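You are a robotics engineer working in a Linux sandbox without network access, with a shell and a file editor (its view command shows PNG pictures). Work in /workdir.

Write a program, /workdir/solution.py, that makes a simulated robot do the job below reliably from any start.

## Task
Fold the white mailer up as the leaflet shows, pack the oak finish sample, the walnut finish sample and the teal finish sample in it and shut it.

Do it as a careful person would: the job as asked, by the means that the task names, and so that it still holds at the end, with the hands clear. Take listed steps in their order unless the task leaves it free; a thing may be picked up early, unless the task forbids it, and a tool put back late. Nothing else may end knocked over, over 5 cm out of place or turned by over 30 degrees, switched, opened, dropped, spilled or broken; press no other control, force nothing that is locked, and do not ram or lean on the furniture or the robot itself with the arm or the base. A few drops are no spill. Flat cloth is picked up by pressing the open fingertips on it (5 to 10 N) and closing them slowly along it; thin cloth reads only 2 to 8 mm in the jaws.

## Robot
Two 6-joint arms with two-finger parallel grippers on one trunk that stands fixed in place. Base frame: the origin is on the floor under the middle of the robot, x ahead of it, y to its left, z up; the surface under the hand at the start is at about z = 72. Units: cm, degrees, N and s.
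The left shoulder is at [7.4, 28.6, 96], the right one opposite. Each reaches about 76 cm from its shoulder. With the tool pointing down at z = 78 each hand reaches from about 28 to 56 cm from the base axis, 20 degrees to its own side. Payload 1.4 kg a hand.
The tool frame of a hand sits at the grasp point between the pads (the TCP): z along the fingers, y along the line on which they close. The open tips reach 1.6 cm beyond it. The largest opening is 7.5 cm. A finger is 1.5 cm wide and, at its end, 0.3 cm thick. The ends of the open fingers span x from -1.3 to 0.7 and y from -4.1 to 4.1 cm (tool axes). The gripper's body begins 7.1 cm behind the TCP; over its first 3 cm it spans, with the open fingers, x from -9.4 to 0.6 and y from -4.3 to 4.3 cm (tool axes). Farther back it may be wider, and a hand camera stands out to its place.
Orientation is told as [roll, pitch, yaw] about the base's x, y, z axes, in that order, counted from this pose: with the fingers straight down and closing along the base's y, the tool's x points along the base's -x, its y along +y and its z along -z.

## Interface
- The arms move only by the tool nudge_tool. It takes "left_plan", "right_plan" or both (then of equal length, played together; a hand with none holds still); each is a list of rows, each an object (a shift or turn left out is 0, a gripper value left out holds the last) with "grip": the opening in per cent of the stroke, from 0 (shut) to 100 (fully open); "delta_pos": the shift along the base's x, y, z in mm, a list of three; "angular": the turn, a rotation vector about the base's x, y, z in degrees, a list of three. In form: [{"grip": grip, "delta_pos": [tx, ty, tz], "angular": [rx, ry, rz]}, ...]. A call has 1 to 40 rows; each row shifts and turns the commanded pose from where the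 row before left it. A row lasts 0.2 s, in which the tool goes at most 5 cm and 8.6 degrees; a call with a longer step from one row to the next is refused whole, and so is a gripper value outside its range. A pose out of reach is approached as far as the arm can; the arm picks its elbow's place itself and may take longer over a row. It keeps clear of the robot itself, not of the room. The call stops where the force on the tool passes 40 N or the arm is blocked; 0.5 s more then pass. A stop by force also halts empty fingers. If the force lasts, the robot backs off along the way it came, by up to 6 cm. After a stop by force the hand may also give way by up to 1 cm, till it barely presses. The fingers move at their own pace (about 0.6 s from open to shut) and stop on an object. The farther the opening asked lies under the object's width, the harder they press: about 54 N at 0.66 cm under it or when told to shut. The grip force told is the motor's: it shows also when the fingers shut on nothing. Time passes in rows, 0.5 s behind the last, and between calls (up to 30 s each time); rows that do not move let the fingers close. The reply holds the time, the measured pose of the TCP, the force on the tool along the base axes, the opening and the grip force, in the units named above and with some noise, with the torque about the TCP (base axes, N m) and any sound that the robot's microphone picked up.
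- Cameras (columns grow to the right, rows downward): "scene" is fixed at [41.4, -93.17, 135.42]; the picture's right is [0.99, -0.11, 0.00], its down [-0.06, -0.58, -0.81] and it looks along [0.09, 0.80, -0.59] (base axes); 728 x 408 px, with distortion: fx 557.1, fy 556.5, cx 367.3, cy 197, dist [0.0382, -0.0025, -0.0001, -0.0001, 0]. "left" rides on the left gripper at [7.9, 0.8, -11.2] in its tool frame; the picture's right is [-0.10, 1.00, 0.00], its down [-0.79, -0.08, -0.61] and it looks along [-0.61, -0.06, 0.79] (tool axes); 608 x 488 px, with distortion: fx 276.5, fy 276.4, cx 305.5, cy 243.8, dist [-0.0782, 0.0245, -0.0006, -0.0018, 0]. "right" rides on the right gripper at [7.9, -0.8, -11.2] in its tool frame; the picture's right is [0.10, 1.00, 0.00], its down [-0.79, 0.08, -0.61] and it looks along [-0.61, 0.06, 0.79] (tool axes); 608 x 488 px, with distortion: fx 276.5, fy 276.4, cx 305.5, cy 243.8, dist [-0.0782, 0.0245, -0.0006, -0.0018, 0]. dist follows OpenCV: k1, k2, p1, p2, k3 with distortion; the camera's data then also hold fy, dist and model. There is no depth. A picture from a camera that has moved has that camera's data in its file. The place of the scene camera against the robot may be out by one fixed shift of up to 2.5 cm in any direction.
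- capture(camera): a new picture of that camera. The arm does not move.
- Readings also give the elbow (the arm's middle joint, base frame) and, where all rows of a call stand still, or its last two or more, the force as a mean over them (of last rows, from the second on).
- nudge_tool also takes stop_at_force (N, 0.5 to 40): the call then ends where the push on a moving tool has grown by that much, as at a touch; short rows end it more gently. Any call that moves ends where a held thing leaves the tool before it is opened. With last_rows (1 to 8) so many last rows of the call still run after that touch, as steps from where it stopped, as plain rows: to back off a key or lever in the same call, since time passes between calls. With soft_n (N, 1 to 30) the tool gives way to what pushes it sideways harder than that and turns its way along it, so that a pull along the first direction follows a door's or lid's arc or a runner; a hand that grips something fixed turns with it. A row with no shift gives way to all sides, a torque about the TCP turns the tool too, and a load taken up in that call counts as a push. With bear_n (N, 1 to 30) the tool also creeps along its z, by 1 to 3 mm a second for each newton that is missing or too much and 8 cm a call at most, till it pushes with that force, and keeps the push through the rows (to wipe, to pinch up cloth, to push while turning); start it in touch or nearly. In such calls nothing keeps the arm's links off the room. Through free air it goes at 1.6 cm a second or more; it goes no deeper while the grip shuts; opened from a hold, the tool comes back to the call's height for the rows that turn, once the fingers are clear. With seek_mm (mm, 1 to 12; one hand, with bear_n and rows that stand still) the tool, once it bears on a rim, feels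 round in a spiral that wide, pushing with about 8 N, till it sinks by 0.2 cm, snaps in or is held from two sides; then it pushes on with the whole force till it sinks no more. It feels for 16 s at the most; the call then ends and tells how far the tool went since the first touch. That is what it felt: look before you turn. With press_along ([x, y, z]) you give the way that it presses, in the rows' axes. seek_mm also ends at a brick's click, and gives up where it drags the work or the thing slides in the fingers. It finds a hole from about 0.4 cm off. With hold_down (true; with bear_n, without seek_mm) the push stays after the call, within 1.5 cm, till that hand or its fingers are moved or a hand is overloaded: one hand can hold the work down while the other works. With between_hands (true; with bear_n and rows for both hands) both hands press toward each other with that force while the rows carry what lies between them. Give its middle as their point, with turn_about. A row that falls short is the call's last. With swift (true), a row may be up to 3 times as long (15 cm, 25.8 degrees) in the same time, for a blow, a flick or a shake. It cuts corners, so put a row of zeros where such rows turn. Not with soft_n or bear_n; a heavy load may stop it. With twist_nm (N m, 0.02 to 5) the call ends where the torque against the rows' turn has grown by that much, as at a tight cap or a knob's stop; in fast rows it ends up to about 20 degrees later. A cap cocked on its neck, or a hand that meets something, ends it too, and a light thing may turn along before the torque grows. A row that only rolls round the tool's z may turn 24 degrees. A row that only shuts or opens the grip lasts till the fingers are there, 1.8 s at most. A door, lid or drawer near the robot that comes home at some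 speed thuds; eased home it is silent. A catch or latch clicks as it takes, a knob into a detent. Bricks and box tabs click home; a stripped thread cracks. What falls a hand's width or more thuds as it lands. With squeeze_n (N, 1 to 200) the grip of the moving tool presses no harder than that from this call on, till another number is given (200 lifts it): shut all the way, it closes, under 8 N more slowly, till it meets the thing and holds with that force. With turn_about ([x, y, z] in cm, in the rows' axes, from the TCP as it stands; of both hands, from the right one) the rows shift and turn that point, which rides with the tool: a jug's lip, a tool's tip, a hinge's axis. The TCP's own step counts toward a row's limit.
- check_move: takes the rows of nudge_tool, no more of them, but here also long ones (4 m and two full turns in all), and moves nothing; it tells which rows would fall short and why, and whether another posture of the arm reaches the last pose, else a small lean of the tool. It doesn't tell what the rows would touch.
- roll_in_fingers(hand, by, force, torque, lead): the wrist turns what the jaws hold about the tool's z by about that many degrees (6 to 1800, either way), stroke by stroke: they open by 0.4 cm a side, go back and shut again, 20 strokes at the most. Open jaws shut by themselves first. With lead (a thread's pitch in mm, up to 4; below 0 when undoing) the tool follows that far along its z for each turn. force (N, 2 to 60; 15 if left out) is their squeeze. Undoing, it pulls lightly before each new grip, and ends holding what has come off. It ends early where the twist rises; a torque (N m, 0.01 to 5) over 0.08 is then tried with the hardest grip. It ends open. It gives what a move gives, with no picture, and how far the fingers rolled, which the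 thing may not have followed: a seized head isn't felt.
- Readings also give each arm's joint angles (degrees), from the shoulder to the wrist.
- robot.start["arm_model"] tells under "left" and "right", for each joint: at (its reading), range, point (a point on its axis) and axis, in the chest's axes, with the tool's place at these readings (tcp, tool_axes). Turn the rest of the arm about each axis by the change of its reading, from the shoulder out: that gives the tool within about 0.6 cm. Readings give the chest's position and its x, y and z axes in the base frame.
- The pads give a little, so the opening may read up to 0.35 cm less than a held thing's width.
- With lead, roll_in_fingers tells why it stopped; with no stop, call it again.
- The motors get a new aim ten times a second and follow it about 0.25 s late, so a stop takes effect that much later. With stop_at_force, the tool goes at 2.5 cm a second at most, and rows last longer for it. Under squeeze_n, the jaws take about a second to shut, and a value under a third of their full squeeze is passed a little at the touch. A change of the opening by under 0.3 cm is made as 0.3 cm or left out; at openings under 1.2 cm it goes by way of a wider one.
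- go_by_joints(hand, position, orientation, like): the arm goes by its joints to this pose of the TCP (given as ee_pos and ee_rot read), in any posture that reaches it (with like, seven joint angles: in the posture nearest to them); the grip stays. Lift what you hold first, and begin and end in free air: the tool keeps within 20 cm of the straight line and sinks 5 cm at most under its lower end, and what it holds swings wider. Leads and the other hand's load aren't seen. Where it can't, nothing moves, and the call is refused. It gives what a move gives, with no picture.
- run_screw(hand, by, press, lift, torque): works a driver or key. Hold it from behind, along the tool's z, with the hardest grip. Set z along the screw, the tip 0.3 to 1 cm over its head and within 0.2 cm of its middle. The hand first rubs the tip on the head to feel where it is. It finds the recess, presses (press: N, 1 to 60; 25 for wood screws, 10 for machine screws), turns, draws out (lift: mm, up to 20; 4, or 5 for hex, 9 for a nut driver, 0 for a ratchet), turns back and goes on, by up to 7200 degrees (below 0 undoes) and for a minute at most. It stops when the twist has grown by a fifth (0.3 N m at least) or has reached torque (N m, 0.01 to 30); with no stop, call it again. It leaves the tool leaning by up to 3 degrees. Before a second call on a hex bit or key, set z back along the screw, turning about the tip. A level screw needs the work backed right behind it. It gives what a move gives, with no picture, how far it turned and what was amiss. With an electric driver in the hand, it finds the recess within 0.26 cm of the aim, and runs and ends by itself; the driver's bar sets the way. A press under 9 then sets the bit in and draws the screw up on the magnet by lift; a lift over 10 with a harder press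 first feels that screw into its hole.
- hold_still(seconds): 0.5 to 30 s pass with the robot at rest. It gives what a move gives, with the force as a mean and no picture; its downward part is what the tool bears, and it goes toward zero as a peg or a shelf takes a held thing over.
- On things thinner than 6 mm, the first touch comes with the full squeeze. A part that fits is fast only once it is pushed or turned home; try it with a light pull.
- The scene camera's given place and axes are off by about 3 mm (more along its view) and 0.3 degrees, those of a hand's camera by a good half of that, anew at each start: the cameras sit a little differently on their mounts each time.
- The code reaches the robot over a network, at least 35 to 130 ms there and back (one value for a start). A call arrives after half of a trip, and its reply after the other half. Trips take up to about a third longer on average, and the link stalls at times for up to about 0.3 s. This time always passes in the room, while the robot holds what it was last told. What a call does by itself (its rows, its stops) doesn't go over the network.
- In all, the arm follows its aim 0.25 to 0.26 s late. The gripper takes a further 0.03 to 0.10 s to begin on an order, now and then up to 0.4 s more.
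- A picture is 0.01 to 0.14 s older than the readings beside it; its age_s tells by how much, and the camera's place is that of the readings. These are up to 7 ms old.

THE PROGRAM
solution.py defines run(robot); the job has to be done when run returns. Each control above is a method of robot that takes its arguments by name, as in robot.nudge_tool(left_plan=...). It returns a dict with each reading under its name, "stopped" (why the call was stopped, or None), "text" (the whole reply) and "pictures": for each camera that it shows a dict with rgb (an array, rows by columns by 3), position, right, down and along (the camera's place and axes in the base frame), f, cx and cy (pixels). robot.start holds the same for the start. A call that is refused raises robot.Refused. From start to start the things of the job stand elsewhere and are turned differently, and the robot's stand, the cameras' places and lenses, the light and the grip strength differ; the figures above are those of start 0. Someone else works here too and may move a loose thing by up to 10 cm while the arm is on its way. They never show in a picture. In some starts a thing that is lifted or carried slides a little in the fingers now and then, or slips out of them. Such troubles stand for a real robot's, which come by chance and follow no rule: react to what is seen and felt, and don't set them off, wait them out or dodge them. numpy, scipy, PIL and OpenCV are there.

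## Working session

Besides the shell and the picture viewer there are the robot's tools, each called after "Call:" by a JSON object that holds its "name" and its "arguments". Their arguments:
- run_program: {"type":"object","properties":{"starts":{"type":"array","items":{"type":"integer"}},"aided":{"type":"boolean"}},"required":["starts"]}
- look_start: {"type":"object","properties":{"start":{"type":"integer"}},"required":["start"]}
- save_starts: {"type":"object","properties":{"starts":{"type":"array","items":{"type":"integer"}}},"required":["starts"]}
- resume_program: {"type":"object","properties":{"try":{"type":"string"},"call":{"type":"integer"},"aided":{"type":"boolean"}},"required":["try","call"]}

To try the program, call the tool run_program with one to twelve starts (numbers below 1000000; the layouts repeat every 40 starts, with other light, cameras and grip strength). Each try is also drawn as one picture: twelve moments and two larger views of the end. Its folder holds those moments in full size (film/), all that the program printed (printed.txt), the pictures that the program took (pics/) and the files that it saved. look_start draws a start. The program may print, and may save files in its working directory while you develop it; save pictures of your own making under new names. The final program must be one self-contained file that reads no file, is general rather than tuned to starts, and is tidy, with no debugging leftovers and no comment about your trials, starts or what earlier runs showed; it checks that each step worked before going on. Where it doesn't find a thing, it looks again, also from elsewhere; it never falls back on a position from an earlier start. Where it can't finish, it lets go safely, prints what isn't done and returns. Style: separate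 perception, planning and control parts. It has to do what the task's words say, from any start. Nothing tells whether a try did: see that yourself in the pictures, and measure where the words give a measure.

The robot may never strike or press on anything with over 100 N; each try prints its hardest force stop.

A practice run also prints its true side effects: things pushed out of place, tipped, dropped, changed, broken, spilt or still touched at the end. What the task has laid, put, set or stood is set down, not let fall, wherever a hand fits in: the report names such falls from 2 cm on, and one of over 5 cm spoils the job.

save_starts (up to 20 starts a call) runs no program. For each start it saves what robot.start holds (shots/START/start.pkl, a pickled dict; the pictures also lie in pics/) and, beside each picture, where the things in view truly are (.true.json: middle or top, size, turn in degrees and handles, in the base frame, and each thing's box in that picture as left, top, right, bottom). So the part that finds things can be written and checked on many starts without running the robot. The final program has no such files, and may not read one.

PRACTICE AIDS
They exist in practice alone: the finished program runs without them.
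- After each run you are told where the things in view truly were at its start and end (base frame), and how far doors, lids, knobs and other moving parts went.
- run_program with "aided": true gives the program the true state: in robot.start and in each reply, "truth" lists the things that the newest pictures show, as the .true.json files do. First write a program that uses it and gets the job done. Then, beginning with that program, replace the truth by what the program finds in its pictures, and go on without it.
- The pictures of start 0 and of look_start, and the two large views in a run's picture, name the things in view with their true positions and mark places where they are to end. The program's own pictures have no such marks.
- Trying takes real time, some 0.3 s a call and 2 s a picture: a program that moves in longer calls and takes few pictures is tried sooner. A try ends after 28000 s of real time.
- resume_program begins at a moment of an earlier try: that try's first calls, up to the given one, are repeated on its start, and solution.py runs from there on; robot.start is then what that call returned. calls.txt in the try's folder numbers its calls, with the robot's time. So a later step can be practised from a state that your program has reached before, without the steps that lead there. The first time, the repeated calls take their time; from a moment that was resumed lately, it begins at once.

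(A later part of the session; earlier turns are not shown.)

```bash
cd /workdir; cat src/d_control.py src/e_plan.py src/g_run.py
```

```text
# ---------------------------------------------------------------- control

DOWN = np.diag([-1.0, 1, -1])


def tilted(yaw=0, to_x=0, to_y=0):
    """Fingers down and turned by `yaw`; the wrist then leans toward +x and +y."""
    return turned(vec(-to_y, to_x, 0)) @ rot(Z, yaw) @ DOWN


def leaning(angle, way, yaw):
    """The wrist leans by `angle` toward the compass direction `way`, from which `yaw` counts."""
    c, s = cos_sin(way)
    return tilted(way + yaw, angle * c, angle * s)


class Target(namedtuple("Target", "pose opening force point")):
    """Where a tool should truly be, how far open, and with what force it presses on `point`."""

    def moved(self, T):
        return Target(T @ self.pose, self.opening, T[:3, :3] @ self.force, apply(T, self.point))

    def shifted(self, shift):
        return self.moved(pose(p=shift))

    def drawn_back(self, distance):
        return self.shifted(-distance * self.pose[:3, 2])

    def pressing(self, force):
        return self._replace(force=force + np.zeros(3))

    def opened(self, opening):
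        return self._replace(opening=opening)


def spot_at(spot, point, attitude, opening=0):
    """Target that puts a spot of the tool at `point`."""
    return Target(pose(attitude, point - attitude @ spot), opening, np.zeros(3), np.array(point, float))


def tip_at(point, attitude, opening=0, finger=(0, 0, 0)):
    """Target that puts the fingertips at `point`, or the one that lies toward `finger`."""
    return spot_at(TIP + np.sign(attitude[:, 1] @ finger) * opening / 2 * Y, point, attitude, opening)


class Hands:
    """Moves the tools to true poses, given in the mailer's frame unless another is named."""

    def __init__(self, robot, tracker):
        self.robot, self.tracker, self.reply = robot, tracker, robot.start
        self.command = {s: self.read_pose(s) for s in NAME}
        self.grip = {s: self.opening(s) for s in NAME}
        self.target = {s: self.stance(s, WORLD) for s in NAME}
        self.clicks = 0

    @property
    def frame(self):
        return on_table(self.tracker.place)

    def read_pose(self, s):
        turn = Rotation.from_euler("xyz", self.reply[f"{NAME[s]}_ee_rot"], degrees=True)
        return pose(turn.as_matrix() @ DOWN, self.reply[f"{NAME[s]}_ee_pos"])

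    def read_joints(self, s):
        return np.array(self.reply[f"{NAME[s]}_joint angles"], float)[Arm.JOINTS]

    def opening(self, s):
        return self.reply[f"{NAME[s]}_opening"]

    def flex(self, s):
        """How far the load bends each joint behind its motor."""
        arm, joints = self.tracker.arms[s], self.read_joints(s)
        return -arm.FLEX * arm.STIFFNESS * np.radians(arm.solve(self.command[s], joints) - joints)

    def tool(self, s, frame=None):
        """Where the tool truly is."""
        arm, joints = self.tracker.arms[s], self.read_joints(s)
        true = arm.true_tool(joints + arm.sag(joints) + self.flex(s), self.tracker.error(s))
        return inverse(self.frame if frame is None else frame) @ true

    def tip(self, s, frame=None):
        return apply(self.tool(s, frame), TIP)

    def stance(self, s, frame=None):
        """A target at which the tool stays where it is, without a load."""
        tool = self.tool(s, frame)
        return Target(tool, self.grip[s], np.zeros(3), tool[:3, 3])

    def aimed(self, s):
        """The tool's last target."""
        return self.target[s].moved(inverse(self.frame))

    def move(self, paths, step=3.5, turn=8, wait=0, frame=None, **options):
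        """Plays a target or a list of them for each hand, at most `step` cm and `turn` degrees a row."""
        frame = self.frame if frame is None else frame
        paths = {s: [target.moved(frame) for target in (path if isinstance(path, list) else [path])]
                 for s, path in paths.items()}
        self.target.update({s: path[-1] for s, path in paths.items()})
        for _ in range(3):
            if self.play(self.rows(paths, step, turn, wait), options):
                return
            paths = {s: [target] for s, target in self.target.items()}
        raise Trouble("a move was cut short again and again")

    def rows(self, paths, step, turn, wait):
        rows, joints = {s: [] for s in paths}, {s: self.read_joints(s) for s in paths}
        for i in range(max(map(len, paths.values()))):
            legs = {}
            for s, path in paths.items():
                goal, opening, force, point = path[min(i, len(path) - 1)]
                command, joints[s] = self.tracker.arms[s].aim(goal, force, point, joints[s], self.tracker.error(s))
                legs[s] = (command[:3, 3] - self.command[s][:3, 3],
                           turn_vector(command[:3, :3] @ self.command[s][:3, :3].T), self.grip[s], opening)
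                self.command[s], self.grip[s] = command, opening
            count = int(np.ceil(max(max(np.linalg.norm(shift) / step, np.linalg.norm(spin) / turn, 1)
                                    for shift, spin, _, _ in legs.values())))
            for s, (shift, spin, before, after) in legs.items():
                notches = max(1, min(count, int(abs(after - before) / 0.4)))
                grips = before + (after - before) * np.ceil(np.arange(1, count + 1) * notches / count) / notches
                rows[s] += [{"delta_pos": (shift * 10 / count).tolist(), "angular": (spin / count).tolist(),
                             "grip": float(np.clip(grip / 0.075, 0, 100))} for grip in grips]
        return {s: plan + [{"delta_pos": [0, 0, 0]}] * wait for s, plan in rows.items()}

    def play(self, rows, options):
        """Returns False if the call ended only because something left the jaws."""
        for first in range(0, max(map(len, rows.values())), 40):
            plans = {f"{NAME[s]}_plan": plan[first:first + 40] for s, plan in rows.items()}
            self.reply = self.robot.nudge_tool(**plans, **options)
            text, stopped = self.reply["text"], self.reply["stopped"]
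            self.clicks += text.count("click")
            if stopped or "short by" in text:
                for s in NAME if stopped else rows:
                    self.command[s] = self.read_pose(s)
                if "left the tool" in text:
                    return False
                raise Trouble(stopped or "a pose was out of reach")
        return True

    def settle(self, s):
        """At rest in free air a tool reads its command, but for friction; a stop leaves the command uncertain."""
        read, command = self.read_pose(s), self.command[s]
        shift, turn = (read - command)[:3, 3], turn_vector(read[:3, :3] @ command[:3, :3].T)
        self.command[s] = pose(turned(turn - 0.7 * np.clip(turn, -0.7, 0.7)) @ command[:3, :3],
                               command[:3, 3] + shift - 0.7 * np.clip(shift, -0.3, 0.3))

    def dwell(self, seconds):
        self.reply = self.robot.hold_still(seconds=seconds)

    def unwind(self, s, target):
        """Goes to a target by the joints' own way, which never crosses the end of a range."""
        arm, error = self.tracker.arms[s], self.tracker.error(s)
        goal = target.moved(self.frame)
        end = arm.aim(goal.pose, goal.force, goal.point, arm.zero, error)[1]
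        tools = [arm.true_tool(joints, error) for joints in np.linspace(self.read_joints(s), end, 6)[1:-1]]
        self.move({s: [Target(T, goal.opening, goal.force, T[:3, 3]) for T in tools] + [goal]}, frame=WORLD, wait=1)

    def press(self, s, target, force):
        """Comes down gently on a spot and bears on it."""
        self.move({s: [target.shifted(6 * Z), target.shifted(1.5 * Z)]})
        self.move({s: [target, target.pressing(-force * Z)]}, step=0.7)

    def swing(self, s, arc, start, end, target_at, forces, stride, behind=0.4, step=1.5):
        """Pushes a flap round its crease, with a force between `forces` that follows how far
        the fingertip has got. Returns the angle reached."""
        angle, force, outward = start, forces[0], 0
        for _ in range(16):
            goal = min(angle + stride, end)
            push = force * arc.normal((angle + goal) / 2)
            self.move({s: target_at(goal).shifted(outward * arc.along(goal)).pressing(push)}, step=step)
            reached, radius = arc.polar(self.tip(s), behind)
            stalled = force >= forces[1] and reached < angle + 2
            force = np.clip(force + 1.2 * np.radians(goal - reached) * radius, 0, forces[1])
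            outward = np.clip(outward + 0.6 * (arc.polar(target_at(reached).point)[1] - radius), -1.5, 1.5)
            angle = reached
            if angle >= end - 3 or stalled:
                break
        return angle


class Eyes:
    """Takes pictures with the hand cameras and keeps the tracker up to date."""

    def __init__(self, robot, tracker, hands):
        self.robot, self.tracker, self.hands = robot, tracker, hands

    def picture(self, s):
        """A view without the hands in it, the arm's joints and the camera's pose."""
        view = View(self.robot.capture(camera=NAME[s])["pictures"][NAME[s]])
        joints = self.tracker.joints_of(s, view, self.hands.read_joints(s)) + self.hands.flex(s)
        camera = self.tracker.camera(s, joints, self.tracker.error(s))
        for hand in NAME:
            tool = self.hands.tool(hand, camera)
            for shape in hand_shapes(self.hands.opening(hand)):
                view.hide(apply(tool, shape))
        return view, joints, camera

    def look(self, s, loose=None, others=(), shift=12, turn=30):
        """Finds the mailer near where it is thought to be, else within `shift` and `turn`.
        `loose` gives the spreads of the creases to be measured; one with a wide spread may stand
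        anywhere. `others` are sets of angles that it may have in place of those expected."""
        tracker, loose = self.tracker, loose or {}
        view, joints, camera = self.picture(s)

        def better(best, place, angles, margin):
            fit = tracker.fit(s, view, joints, place, angles, loose)
            return fit if fit and (not best or fit.score > best.score + 5 + margin * abs(best.score)) else best

        best, guesses = None, [{**tracker.angles, **other} for other in ({}, *others)]
        for angles in guesses:
            best = better(best, tracker.place, angles, 0)
        covariance = tracker.covariance.copy()
        if not best or best.share() < 0.72:
            tracker.expect(tracker.place, shift, turn)
            for angles in guesses:
                for place in tracker.search(view, camera, angles, shift, turn)[:3]:
                    best = better(best, place, angles, 0.15)
        for name in [name for name in loose if loose[name] >= 8 and best]:
            angle = tracker.scan(view, best.base, best.angles, name, range(-18 * name.endswith("ear"), 97, 3))
            if abs(angle - best.angles[name]) > 4:
                best = better(best, best.state[:3], {**best.angles, name: angle}, 0.12)
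        tracker.covariance = covariance
        if not best or best.share() < 0.6 or best.score < 25:
            return None
        tracker.accept(best)
        return best

    def samples(self, s, plane, span):
        """The samples whose tops lie in a plane of the robot's frame."""
        view, _, camera = self.picture(s)
        return find_samples(view, inverse(camera) @ plane, span)

    def sample_at(self, s, top):
        """Which sample has its top face at this pose of the robot's frame, if any."""
        view, _, camera = self.picture(s)
        return sample_at(view, inverse(camera) @ top)


# ---------------------------------------------------------------- planning

ramp = np.interp
ATTEMPTS = 4
AJAR = [{"lid": lid, "tuck": tuck} for lid, tuck in ((82, 95), (73, 100), (50, 60), (32, 60))]
SQUARE = 88.3      # angle of the front and the back wall that leaves a side wall most room


class Arc(namedtuple("Arc", "centre out up")):
    """The circle on which a flap turns: it points along `out` when flat, along `up` at 90 degrees."""

    def along(self, angle):
        c, s = cos_sin(angle)
        return c * self.out + s * self.up

    def normal(self, angle):
        return self.along(angle + 90)

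    def point(self, angle, radius, behind=0):
        return self.centre + radius * self.along(angle) - behind * self.normal(angle)

    def polar(self, point, behind=0):
        out, up = (point - self.centre) @ self.out, (point - self.centre) @ self.up
        radius = np.hypot(out, up)
        return wrap(np.degrees(np.arctan2(up, out) + behind / radius) - 100) + 100, radius


LID = Arc(vec(5.65, 0, 6.65), Z, -X)


def front_wall_arc(y):
    return Arc(vec(-5.65, y, 0.15), -X, Z)


def back_wall_arc(y):
    return Arc(vec(5.65, y, 0.15), X, Z)


def footprint(angles):
    """Points of the mailer's outline that are low enough to meet the sample board."""
    poses = panel_poses(angles)
    points = np.vstack([apply(poses[name], panel.rim[::6, :3]) for name, panel in PANELS.items()])
    return points[points[:, 2] < 3.5]


def room(points, places, samples):
    """Least distance between points of the mailer, at any of these places, and the sample board."""
    points = np.vstack([apply(on_table(place), points) for place in places])
    gaps = [np.linalg.norm(np.maximum(abs(apply(inverse(on_table(sample)), points))[:, :2] - SAMPLE[:2] / 2, 0),
                           axis=1).min() for sample in samples]
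    return min(gaps) - 2.4


def best_site(wish, room_at):
    """The spot nearest to `wish` that leaves room enough."""
    spots = [vec(x, y) for x in np.arange(-3, 3.1, 1.5) for y in np.arange(0, 26, 1.0)]
    spots.sort(key=lambda spot: np.hypot(1.5 * spot[0], spot[1]))
    return next((wish + spot for spot in spots if room_at(wish + spot) > 1), None)


def plan_stroke(place, goal, samples):
    """Where one two-handed stroke should take the flat blank on its way to `goal`."""
    points = footprint({name: 0 for name in PANELS})
    rest = wrap(goal[2] - place[2] + 60) - 60
    heading = place[2] + rest / np.ceil(abs(rest) / 66 + 1e-6)
    if abs(place[0] - goal[0]) < 6.5 and abs(place[1] - goal[1] - 4) < 13:
        site = best_site(goal[:2], lambda xy: room(points, np.linspace(place, (*xy, heading), 8)[1:], samples))
        if site is not None and site[1] < max(place[1], goal[1]) + 12:
            return np.r_[site, heading]
    site = best_site(goal[:2], lambda xy: room(points, np.linspace((*xy, place[2]), (*xy, heading), 6), samples))
    return np.r_[goal[:2] if site is None else site, place[2]]


def doubts(angles, locked):
    """After a mishap: the creases to measure anew, and other ways in which the mailer may be folded."""
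    if len(locked) == 2:
        return {"lid": 8, "tuck": 7}, AJAR + [{"lid": 0}, {"lid": 90, "tuck": 90}]
    if min(angles["front wall"], angles["back wall"]) < 45:
        shapes = ((0, 0, 0), (12, 0, 0), (0, 63, 10), (0, 63, 83), (0, 80, 83))
        return ({"base": 5, "back wall": 8, "front wall": 7, "lid": 3},
                [dict(zip(("base", "back wall", "front wall"), shape)) for shape in shapes])
    side = NAME[LEFT if locked else RIGHT]
    flap = [f"{side} {part}" for part in ("outer wall", "wall top", "inner wall")]
    loose = {"back wall": 8, "front wall": 7, "lid": 3, **dict.fromkeys([*flap, f"{side} front ear", f"{side} back ear"], 7)}
    return loose, [dict(zip(flap, curl)) for curl in ((0, 0, 0), (45, 0, 0), (45, 15, 25), (50, 45, 62), (90, 80, 99))]


def level_hand(s, swing, lean=65):
    """Lying nearly level, from the side and by `swing` from the front."""
    return rot(Z, s * swing) @ tilted(0, 0, s * lean)


def palm(s, opening, height=7.4):
    """Astride a side wall and leaning to the front, so that the gripper's body bears on its top."""
    return spot_at(vec(0.6, 0, -7.1), vec(-3.8, s * 9.35, height), tilted(0, -47, 0), opening)


def on_lid(angle, radius, force):
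    """The left fingertips on the back of the lid."""
    attitude = level_hand(LEFT, ramp(angle, (50, 80), (0, 20)), 42)
    target = spot_at(vec(0.5, -0.25 * np.sign(attitude[2, 1]), 1.6), LID.point(angle, radius, 0.15), attitude)
    return target.pressing(force * LID.normal(angle))


def at_front(x, z):
    """The right fingertips before the front wall, clear of the left hand."""
    return tip_at(vec(x, -1.5, z), leaning(55, -116, -95))


def overview(s):
    return tip_at(vec(-7, s * 12, 19), tilted(-s * 15, -3, s * 10), 7.5)




def attempt(job, stage):
    """Works at a stage till it is done; returns what stood in the way if it can't be."""
    for setbacks in range(ATTEMPTS):
        try:
            if setbacks:
                job.recover()
            if not (setbacks and stage.done()):
                for step in stage.steps:
                    step()
            return None
        except Trouble as error:
            trouble = error
    return trouble


def run(robot):
    job = Job(robot)
    stages = job.stages()
    for i, stage in enumerate(stages):
        trouble = attempt(job, stage)
        if trouble:
            job.withdraw()
            print(f"Stopped, as {trouble}. Not done: {', '.join(stage.text for stage in stages[i:])}.")
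            return
    print("The mailer is folded, packed and shut.")
```

```bash
cd /workdir; sed -n 1,390p src/f_job.py
```

```text
Stage = namedtuple("Stage", "text steps done")


class Job:
    """The steps of the job. Each ends by looking whether it worked, and may be begun anew."""

    def __init__(self, robot):
        self.tracker = Tracker(robot.start)
        self.hands = Hands(robot, self.tracker)
        self.eyes = Eyes(robot, self.tracker, self.hands)
        self.samples = {}
        self.packed = []
        self.locked = set()
        self.holder = None
        self.origin = None

    # ---- looking

    def see(self, s, viewpoints=(), frame=None, **options):
        """Looks at the mailer from where the hand is or from each viewpoint, till it is found."""
        for viewpoint in viewpoints or [None]:
            if viewpoint:
                self.hands.move({s: viewpoint}, wait=1, frame=frame)
                self.hands.settle(s)
            fit = self.eyes.look(s, **options)
            if fit:
                return fit
        raise Trouble("the mailer was not found")

    def folded(self, angles, shift=0.4, turn=2):
        """Notes what the last moves should have done."""
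        self.tracker.expect(self.tracker.place, shift, turn)
        self.tracker.angles.update(angles)

    def require(self, name, least, most=180):
        if not least <= self.tracker.angles[name] <= most:
            raise Trouble(f"the {name} stands at {self.tracker.angles[name]:.0f} degrees")

    def withdraw(self):
        """Lets go of everything and takes both hands up and clear."""
        hands = self.hands
        with suppress(Trouble):
            self.put_back()
        for s in sorted(NAME, key=lambda s: s == self.holder):
            for _ in range(3):
                with suppress(Trouble):
                    if hands.tip(s)[2] < 15 or hands.opening(s) < 3:
                        self.let_go(s)
                    x, y, z = hands.tip(s)
                    behind = x > -3 and self.tracker.angles["back wall"] > 20 and abs(y) < 18
                    here = hands.stance(s)
                    raised = here.shifted(max((27 if behind else 17) - z, 0) * Z)
                    hands.move({s: [raised, raised.shifted(min(-5 - x, 0) * X + s * max(10 - s * y, 0) * Y)]})
                    hands.unwind(s, overview(s))
                    hands.settle(s)
                    break

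    def recover(self):
        """Finds out anew where the mailer is and how it is folded."""
        self.withdraw()
        loose, others = doubts(self.tracker.angles, self.locked)
        self.folded({}, 1, 4)
        found = [s for s in NAME if self.eyes.look(s, loose, others, shift=15, turn=60)]
        if not found:
            self.see(LEFT, [overview(LEFT).shifted((-3, y, 8)) for y in (0, 12)], loose=loose, others=others, shift=25, turn=180)

    def survey(self):
        """Finds the blank and the samples; the varied views also tell the arms' errors."""
        hands, tracker = self.hands, self.tracker
        tracker.expect(np.r_[apply(hands.tool(LEFT, WORLD), (-13, 8, 0))[:2], 0], 3, 10)
        try:
            self.see(LEFT, shift=26, turn=180)
        except Trouble:
            self.see(LEFT, [tip_at(vec(30, y, 102), tilted(), 7.5) for y in (12, 28, 42)], WORLD, shift=30, turn=180)
        middle = on_table(np.r_[np.clip(tracker.place[:2], (38, 5), (45, 20)), 0])
        for x, y, z, yaw, to_x, to_y in ((-8, 10, 20, 0, 0, 8), (-6, 13, 14, 10, 0, 42),
                                         (-2, 14, 19, -65, 0, 15), (-9, 11, 21, -10, -15, 0)):
            hands.move({s: tip_at(vec(x, s * y, z), tilted(s * yaw, to_x, s * to_y), 7.5) for s in NAME},
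                       wait=1, frame=middle)
            for s in NAME:
                hands.settle(s)
                self.eyes.look(s)
        self.find_samples(SAMPLES)

    def find_samples(self, names):
        """Looks over the table's right part till these samples are found."""
        plane, missing = pose(p=(42, -18, TABLE + BOARD + SAMPLE[2])), set(names)
        for x, y, yaw in ((33, -20, 0), (33, -10, 0), (33, -30, 0), (27, -22, 0), (40, -28, 40), (38, -14, -25)):
            self.hands.move({RIGHT: tip_at(vec(x, y, 95), tilted(yaw), 7.5)}, wait=1, frame=WORLD)
            self.hands.settle(RIGHT)
            for name, place in self.eyes.samples(RIGHT, plane, 32).items():
                self.samples[name] = place + (*plane[:2, 3], 0)
                missing.discard(name)
            if not missing:
                return
        raise Trouble(f"the {' and the '.join(sorted(missing))} sample was not found")

    # ---- the flat blank

    def turn_blank(self):
        """Slides the blank so that its front wall faces the right arm and its lid the left."""
        if self.tracker.angles["back wall"] > 30:
            return
        for _ in range(7):
            place = self.tracker.place
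            end = plan_stroke(place, vec(41, 11, 80), self.samples.values())
            if abs(wrap(place[2] - 80)) < 7 and np.linalg.norm(end[:2] - place[:2]) < 2.2:
                return
            self.stroke(place, end)
        raise Trouble("the blank does not follow the fingers")

    def stroke(self, start, end):
        """Drags the blank with a fingertip of each hand."""
        hands, load = self.hands, 9
        offset = np.clip(vec(41, 14) - start[:2], -4, 4) * (abs(end[2] - start[2]) < 1)
        spots = {s: [np.r_[place[:2] + offset, TABLE + CARD]
                     + rot(Z, place[2] - (start[2] + end[2]) / 2) @ Y * s * (10.5 - 0.4 * np.linalg.norm(offset))
                     for place in np.linspace(start, end, 9)] for s in NAME}
        paths = {s: [tip_at(spot, tilted(0, 0, s * 12)) for spot in spots[s]] for s in NAME}
        pulls = {s: [load * (0.4 * unit(way) - Z) for way in np.gradient(spots[s], axis=0) + 1e-6] for s in NAME}
        hands.move({s: [paths[s][0].shifted(z * Z) for z in (8, 1.5)] for s in NAME}, frame=WORLD)
        hands.move({s: [paths[s][0], paths[s][0].pressing(-load * Z)] for s in NAME}, step=0.8, frame=WORLD)
        hands.move({s: [target.pressing(pull) for target, pull in zip(paths[s], pulls[s])] for s in NAME},
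                   step=2, wait=1, frame=WORLD)
        for _ in range(3):
            lags = {s: (spots[s][-1] - hands.tip(s, WORLD)) * (1, 1, 0) for s in NAME}
            if max(map(np.linalg.norm, lags.values())) < 0.5:
                break
            hands.move({s: hands.target[s].shifted(1.2 * lags[s]) for s in NAME}, step=1, wait=1, frame=WORLD)
        hands.move({s: [paths[s][-1].pressing(-load * Z), paths[s][-1].shifted(1.5 * Z)] for s in NAME},
                   step=2.5, frame=WORLD)
        self.tracker.expect(end, 1.5, 5)
        self.see_blank()

    def see_blank(self):
        middle = on_table(np.r_[np.clip(self.tracker.place[:2], (36, 5), (45, 20)), 0])
        self.hands.move({s: overview(s) for s in NAME}, wait=1, frame=middle)
        if not [s for s in NAME if self.eyes.look(s)]:
            self.see(LEFT, [overview(LEFT).shifted((-3, y, 8)) for y in (0, 12)], middle, shift=25, turn=180)

    # ---- front and back wall

    def stand_back_wall(self):
        """The back wall is held down while the rest of the blank is turned over it; tipped
        back, the blank is left with its back wall standing and its front wall raised a little."""
        hands, arc = self.hands, Arc(vec(5.65, -3.5, 0.15), -X, Z)
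        if self.tracker.angles["back wall"] > 30:
            return

        def left(point, lean):
            return tip_at(point, leaning(lean, ramp(lean, (15, 50), (-4, 5)), -90))

        def right(point, lean):
            return tip_at(point, leaning(lean, 170, 90))

        def under(a):
            point = arc.point(a, ramp(a, (5, 30, 80, 120), (16.3, 15.7, 11.6, 10.3)), 0.4)
            return right(np.maximum(point, (-99, -99, 0.9)), ramp(a, (5, 60, 100, 140), (42, 50, 45, 40)))

        def inside(a):
            point = arc.point(a, ramp(a, (0, 50, 90), (4.65, 11, 13)), -0.15) * (1, 0, 1)
            return left(point, ramp(a, (0, 40, 90), (22, 25, 50)))

        hold = left(vec(10.3, 0, 0.45), 55)
        hands.move({LEFT: hold.shifted(8 * Z), RIGHT: right(vec(-14, -3.5, 12), 10)})
        hands.press(LEFT, hold, 12)
        self.lift_edge(right(vec(-14, -3.5, 14), 10))
        hands.move({RIGHT: [right(vec(-15, -3.5, 3), 35), right(vec(-13.5, -3.5, 0.7), 42),
                            right(vec(-10.7, -3.5, 0.9), 42)]}, step=2.5)
        hands.move({RIGHT: [under(a) for a in range(8, 80, 7)]}, step=2.5)
        hands.swing(RIGHT, arc, 76, 134, under, (3, 5), 12, step=2.5)
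        hands.dwell(6)
        hands.move({RIGHT: [under(a) for a in range(124, 66, -7)]}, step=2.5)
        hands.move({LEFT: [hold, left(vec(10.5, 0, 4), 55), inside(90)]}, step=2)
        angles = range(75, 0, -7)
        hands.move({LEFT: [inside(a) for a in angles], RIGHT: [under(max(a - 9, 0)) for a in angles]}, step=1.5)
        hold = left(vec(1, 0, 0.35), 22)
        hands.move({LEFT: [hold, hold.pressing(-18 * Z)]}, step=0.7)
        self.holder = LEFT
        self.folded({"base": 0, "back wall": 63, "front wall": 10}, 1, 3)

    def lift_edge(self, viewpoint):
        """Pushes a pad against the blank's front edge and takes the edge up by friction, till it stays up."""
        hands, place, length, top = self.hands, self.tracker.place, 17.78, 42
        hold = hands.aimed(LEFT)
        for force, load, lean, y in ((7.5, 4, 9, -3.5), (8.5, 3, 13, -2.5), (6.5, 5, 7, -4.5), (9, 4, 11, -3),
                                     (7.5, 2, 15, -4), (8, 5, 9, -3.5), (6, 3, 11, -2.5), (None,) * 4):
            if self.tracker.angles["base"] > 6:
                return
            if force is None or np.linalg.norm(self.tracker.place[:2] - place[:2]) > 2:
                raise Trouble("the blank's edge does not come up")
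            arc = Arc(vec(5.65, y, 0), -X, Z)

            def pad(a, radius=length):
                return tip_at(arc.point(a, radius), tilted(-103, -lean, 5), 7.5, -X)

            beside = pad(0, length + 0.9)
            hands.move({RIGHT: [beside.shifted(4 * Z), beside.shifted(1.3 * Z)]})
            hands.move({RIGHT: beside.shifted(-0.5 * Z)}, step=0.7)
            hands.move({RIGHT: pad(0).pressing(force * X - load * Z), LEFT: hold.pressing(hold.force - 0.2 * force * X)},
                       step=1)
            hands.move({RIGHT: [pad(a).pressing(arc.normal(a) - force * arc.along(a)) for a in np.arange(6.4, top + 1, 4.5)]},
                       step=1.5)
            hands.move({RIGHT: pad(top).pressing(3 * arc.along(top)), LEFT: hold}, step=1.5)
            self.folded({}, 0.3, 1.5)
            self.see(RIGHT, [viewpoint.opened(7.5)], loose={"base": 7}, others=[{"base": 12}])

    def fold_front_wall(self):
        hands, arc = self.hands, front_wall_arc(-3.5)

        def push(a):
            attitude = leaning(ramp(a, (30, 60, 110, 140), (42, 30, 32, 38)), 170, 90)
            return tip_at(arc.point(a, ramp(a, (30, 140), (5.2, 4.7)), 0.4), attitude)

        if self.tracker.angles["front wall"] >= 74:
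            return
        if self.holder:
            self.eyes.look(RIGHT, {"back wall": 7, "front wall": 5})
        else:
            hold = tip_at(vec(1, 0, 0.35), leaning(22, -4, -90))
            hands.move({LEFT: [tip_at(vec(-6, 6, 17), tilted(-70, 0, 10)), hold.shifted((-3, 0, 11))],
                        RIGHT: tip_at(vec(-17, -5, 12), tilted(-60, -15, 0))})
            hands.move({LEFT: [hold.shifted((-1.5, 0, 5)), hold.shifted(1.5 * Z)]})
            hands.move({LEFT: [hold, hold.pressing(-18 * Z)]}, step=0.7)
            self.holder = LEFT
            low = leaning(42, 170, 90)
            hands.move({RIGHT: [tip_at(vec(x, -3.5, z), low) for x, z in ((-15, 3), (-13.5, 0.5), (-10.7, 0.6))]}, step=2.5)
        peak = hands.swing(RIGHT, arc, 20, 148, push, (5.5, 8.5), 16)
        hands.dwell(15)
        hands.move({RIGHT: [push(a) for a in range(140, 69, -10)]
                    + [tip_at(vec(-11, -3.5, 6), leaning(35, 170, 90)), self.front_view()]}, step=2.5, wait=1)
        self.folded({"front wall": 0.6 * min(peak, 138)})
        self.see(RIGHT, loose={"back wall": 8, "front wall": 7}, others=[{"back wall": 0, "front wall": 0}])
        self.require("front wall", 74)

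    @staticmethod
    def front_view():
        return tip_at(vec(-15, -2, 17), tilted(-20, -10, 0), 7.5)

    def fold_back_wall(self):
        """A side wall only locks if the back wall stands all but square by itself."""
        for dwell in (15, 25):
            if self.holder or self.tracker.angles["back wall"] < 86.5:
                self.crease_back_wall(dwell)
        self.require("back wall", 83)

    def crease_back_wall(self, dwell):
        """The right hand stops the mailer at the foot of its front wall while the left bears on the back wall."""
        hands, arc = self.hands, back_wall_arc(0)

        def push(a):
            return tip_at(arc.point(a, ramp(a, (60, 100), (6.8, 5.8)), 0.4), leaning(ramp(a, (60, 140), (55, 25)), 5, -90))

        stop = tip_at(vec(-6.2, 0, 0.7), leaning(58, 170, 90))
        hands.move({RIGHT: [self.front_view(), stop.shifted((-5, 0, 4)), stop.shifted((-2.3, 0, 0.3))]})
        hands.move({RIGHT: stop}, step=1.5)
        if self.holder:
            hold = hands.aimed(LEFT).pressing(0)
            hands.move({LEFT: [hold, hold.shifted((1, 0, 3)), hold.shifted((3, 0, 12))]}, step=2.5)
            self.holder = None
        if hands.tip(LEFT)[0] < 9:
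            hands.move({LEFT: [tip_at(vec(-2, 6, 26), tilted(-70, 5, 20))] * int(hands.tip(LEFT)[0] < 0)
                        + [tip_at(vec(6, 0, 26), tilted(-80, 15, 22)), tip_at(vec(21, 0, 25), tilted(-80, 25, 25)),
                           tip_at(vec(20, 0, 14), tilted(-82, 42, 15))]}, step=4.5)
        hands.move({LEFT: tip_at(vec(14, 0, 7.5), leaning(55, 5, -90))}, step=4.5)
        hands.swing(LEFT, arc, self.tracker.angles["back wall"] - 5, 140, push, (3, 6), 16)
        for force in (8, 14, 18, 22):
            angle = arc.polar(hands.tip(LEFT), 0.3)[0]
            hands.move({LEFT: push(angle + 1).pressing(force * unit(vec(-0.35, 0, -1)))}, step=0.7, wait=2)
        hands.dwell(dwell)
        hands.move({LEFT: [push(a) for a in range(140, 75, -10)] + [tip_at(vec(13, 0, 8), leaning(45, 5, -90))]},
                   step=2.5)
        hands.move({RIGHT: [stop.shifted((-3, 0, 1.3)), self.front_view()]}, step=2.5, wait=1)
        self.folded({"back wall": 89, "left back ear": -18, "right back ear": -18}, 0.8, 3)
        self.see(RIGHT, loose={"back wall": 6, "front wall": 3, "lid": 2, "left back ear": 7, "right back ear": 7})

    # ---- holding and carrying

    def hold_front_wall(self):
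        """The left hand takes the front wall, turns the mailer to face the robot and holds it down."""
        hands, lean = self.hands, self.tracker.angles["front wall"] - 90
        hands.move({RIGHT: tip_at(vec(32, -24, 94), tilted(), 7.5)}, frame=WORLD)
        over_lid = [tip_at(vec(16, 0, 26), tilted(-80, 20, 25)), tip_at(vec(-2, 0, 26), tilted(-85, 0, 25))]
        hands.move({LEFT: over_lid * int(hands.tip(LEFT)[0] > 5) + [tip_at(vec(-7, 8, 17), tilted(-90, -6, 22), 5)]})
        upright = tip_at(vec(-5.65, 5, 3.7), tilted(-90, 0, 25))
        grip = upright.moved(about(front_wall_arc(5).centre, rot(Y, lean)))
        hands.move({LEFT: [grip.drawn_back(5).opened(5), grip.opened(5)]}, step=2.5)
        hands.move({LEFT: grip}, wait=3, squeeze_n=25)
        self.holder = LEFT
        points = np.vstack([footprint(self.tracker.angles), block((-2, 2), [-26.5], [0])])
        site = best_site(vec(39.5, 11), lambda xy: room(points, [(*xy, h) for h in (0, 15, 30)], self.samples.values()))
        self.carry(LEFT, upright, np.r_[site, 0])
        hands.move({LEFT: upright.moved(about(front_wall_arc(5).centre, rot(Y, -1))).pressing(-12 * Z)}, step=1)
        self.folded({"front wall": 89}, 1, 4)
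        self.see(RIGHT, [overview(RIGHT)], loose={"back wall": 6, "front wall": 3, "lid": 2})
        self.require_place(site)

    def stands_at(self, site):
        x, y, heading = self.tracker.place
        return np.linalg.norm(site - (x, y)) < 3 and abs(wrap(heading)) < 10

    def require_place(self, site):
        if not self.stands_at(site):
            raise Trouble("the mailer has slipped in the fingers")

    def straddle(self, s, grip):
        """Brings the open jaws down on both sides of a side wall."""
        astride, height = grip.opened(3.5), apply(grip.pose, TIP)[2]
        self.hands.move({s: [astride.drawn_back(2).shifted((-3, s * 4, 13 - height)),
                             astride.drawn_back(2).shifted((9 - height) * Z), astride]}, step=2.5)

    def hold_side_wall(self, s, grip):
        """Takes a locked side wall from above and holds the mailer down by it."""
        hands = self.hands
        self.straddle(s, grip)
        hands.move({s: grip}, wait=4, squeeze_n=30)
        hands.move({s: grip.pressing(-10 * Z)}, step=1, turn=3, wait=1)
        self.holder = s
        self.folded({})
        self.see(-s, [overview(-s)], loose={"lid": 2})
        if hands.opening(s) < 0.5:
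            raise Trouble(f"the fingers have missed the {NAME[s]} wall")

    def carry(self, s, grip, end):
        """Slides the mailer to another place by a wall that the hand holds."""
        start = self.tracker.place
        places = [start + (end - start) * vec(min(1, 1.5 * t), min(1, 1.5 * t), t) for t in np.linspace(0, 1, 13)]
        self.hands.move({s: [grip.pressing(-1.5 * Z).moved(on_table(place)) for place in places]},
                        step=1.5, turn=5, wait=2, frame=WORLD)
        self.tracker.expect(end, 0.5, 2)

    def let_go(self, s):
        """Takes the load off a hand that holds a wall, opens it and lifts it off."""
        hands = self.hands
        here = hands.stance(s)
        wide = here.opened(np.clip(hands.opening(s) + 2, 3, 7.5))
        hands.move({s: here}, step=1, turn=3, wait=1)
        hands.move({s: wide}, wait=2, squeeze_n=200)
        hands.move({s: wide.drawn_back(5).shifted(1.5 * Z)}, step=2.5)
        if self.holder == s:
            self.holder = None

    # ---- side walls

    def fold_ear(self, s, end, beyond):
        """Swings an ear in beyond square; `end` is 1 for the back wall's, -1 for the front wall's."""
        hands, back = self.hands, end > 0
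        name = f"{NAME[s]} {'back' if back else 'front'} ear"
        wall = self.tracker.angles["back wall" if back else "front wall"]
        arc = Arc(vec(end * (5.65 + 2.8 * cos_sin(wall)[0]), s * 9.49, 2.8), s * Y, -end * X)
        offset = 0.25 if back else 0.7

        def push(a, behind=offset):
            if back:
                attitude = leaning(57, s * ramp(a, (0, 45, 90, 140), (85, 92, 112, 132)), -s * 90)
                return tip_at(arc.point(a, ramp(a, (70, 150), (3.6, 4.5)), behind), attitude)
            return tip_at(arc.point(a, 4, behind), tilted(-s * 75, -10, s * 37))

        angle = self.tracker.angles[name]
        start = push(angle, 2.2)
        hands.move({s: [start.shifted((-2, s * 6, 6)), start.shifted((0, s * 4.5, 1.5)), start]})
        hands.swing(s, arc, angle, beyond, push, (1.2, 3), 25, behind=offset)
        hands.dwell(4)
        hands.move({s: [tip_at(arc.point(a, 4, 0.9), push(max(a, 90)).pose[:3, :3]) for a in (125, 100, 75, 60)]
                    + [tip_at(vec(0, s * 18, 9), push(90).pose[:3, :3])]}, step=2.5)
        self.folded({name: 0.58 * beyond})

    def fold_ears(self, s):
        """An ear that rests short of square jams the side wall."""
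        ears = {1: f"{NAME[s]} back ear", -1: f"{NAME[s]} front ear"}

        def due():
            return [end for end, ear in ears.items() if self.tracker.angles[ear] < 79]

        for beyond in (154, 159, 164):
            for end in due():
                self.fold_ear(s, end, beyond)
            self.see(s, [overview(s)], loose={"back wall": 2 if self.locked else 8, ears[1]: 10, ears[-1]: 10,
                                              "front wall": 2, "lid": 2, f"{NAME[s]} wing": 3})
            if not due():
                return
        raise Trouble(f"the {ears[due()[0]]} does not stay folded")

    def square_walls(self):
        """The first side wall only locks while the front and the back wall both stand all but square."""
        hands, goal = self.hands, SQUARE
        for _ in range(3):
            front = about(front_wall_arc(5).centre, rot(Y, SQUARE - self.tracker.angles["front wall"]))
            hands.move({LEFT: hands.aimed(LEFT).moved(front)}, step=0.5, turn=2)
            self.clear_wing(RIGHT)
```

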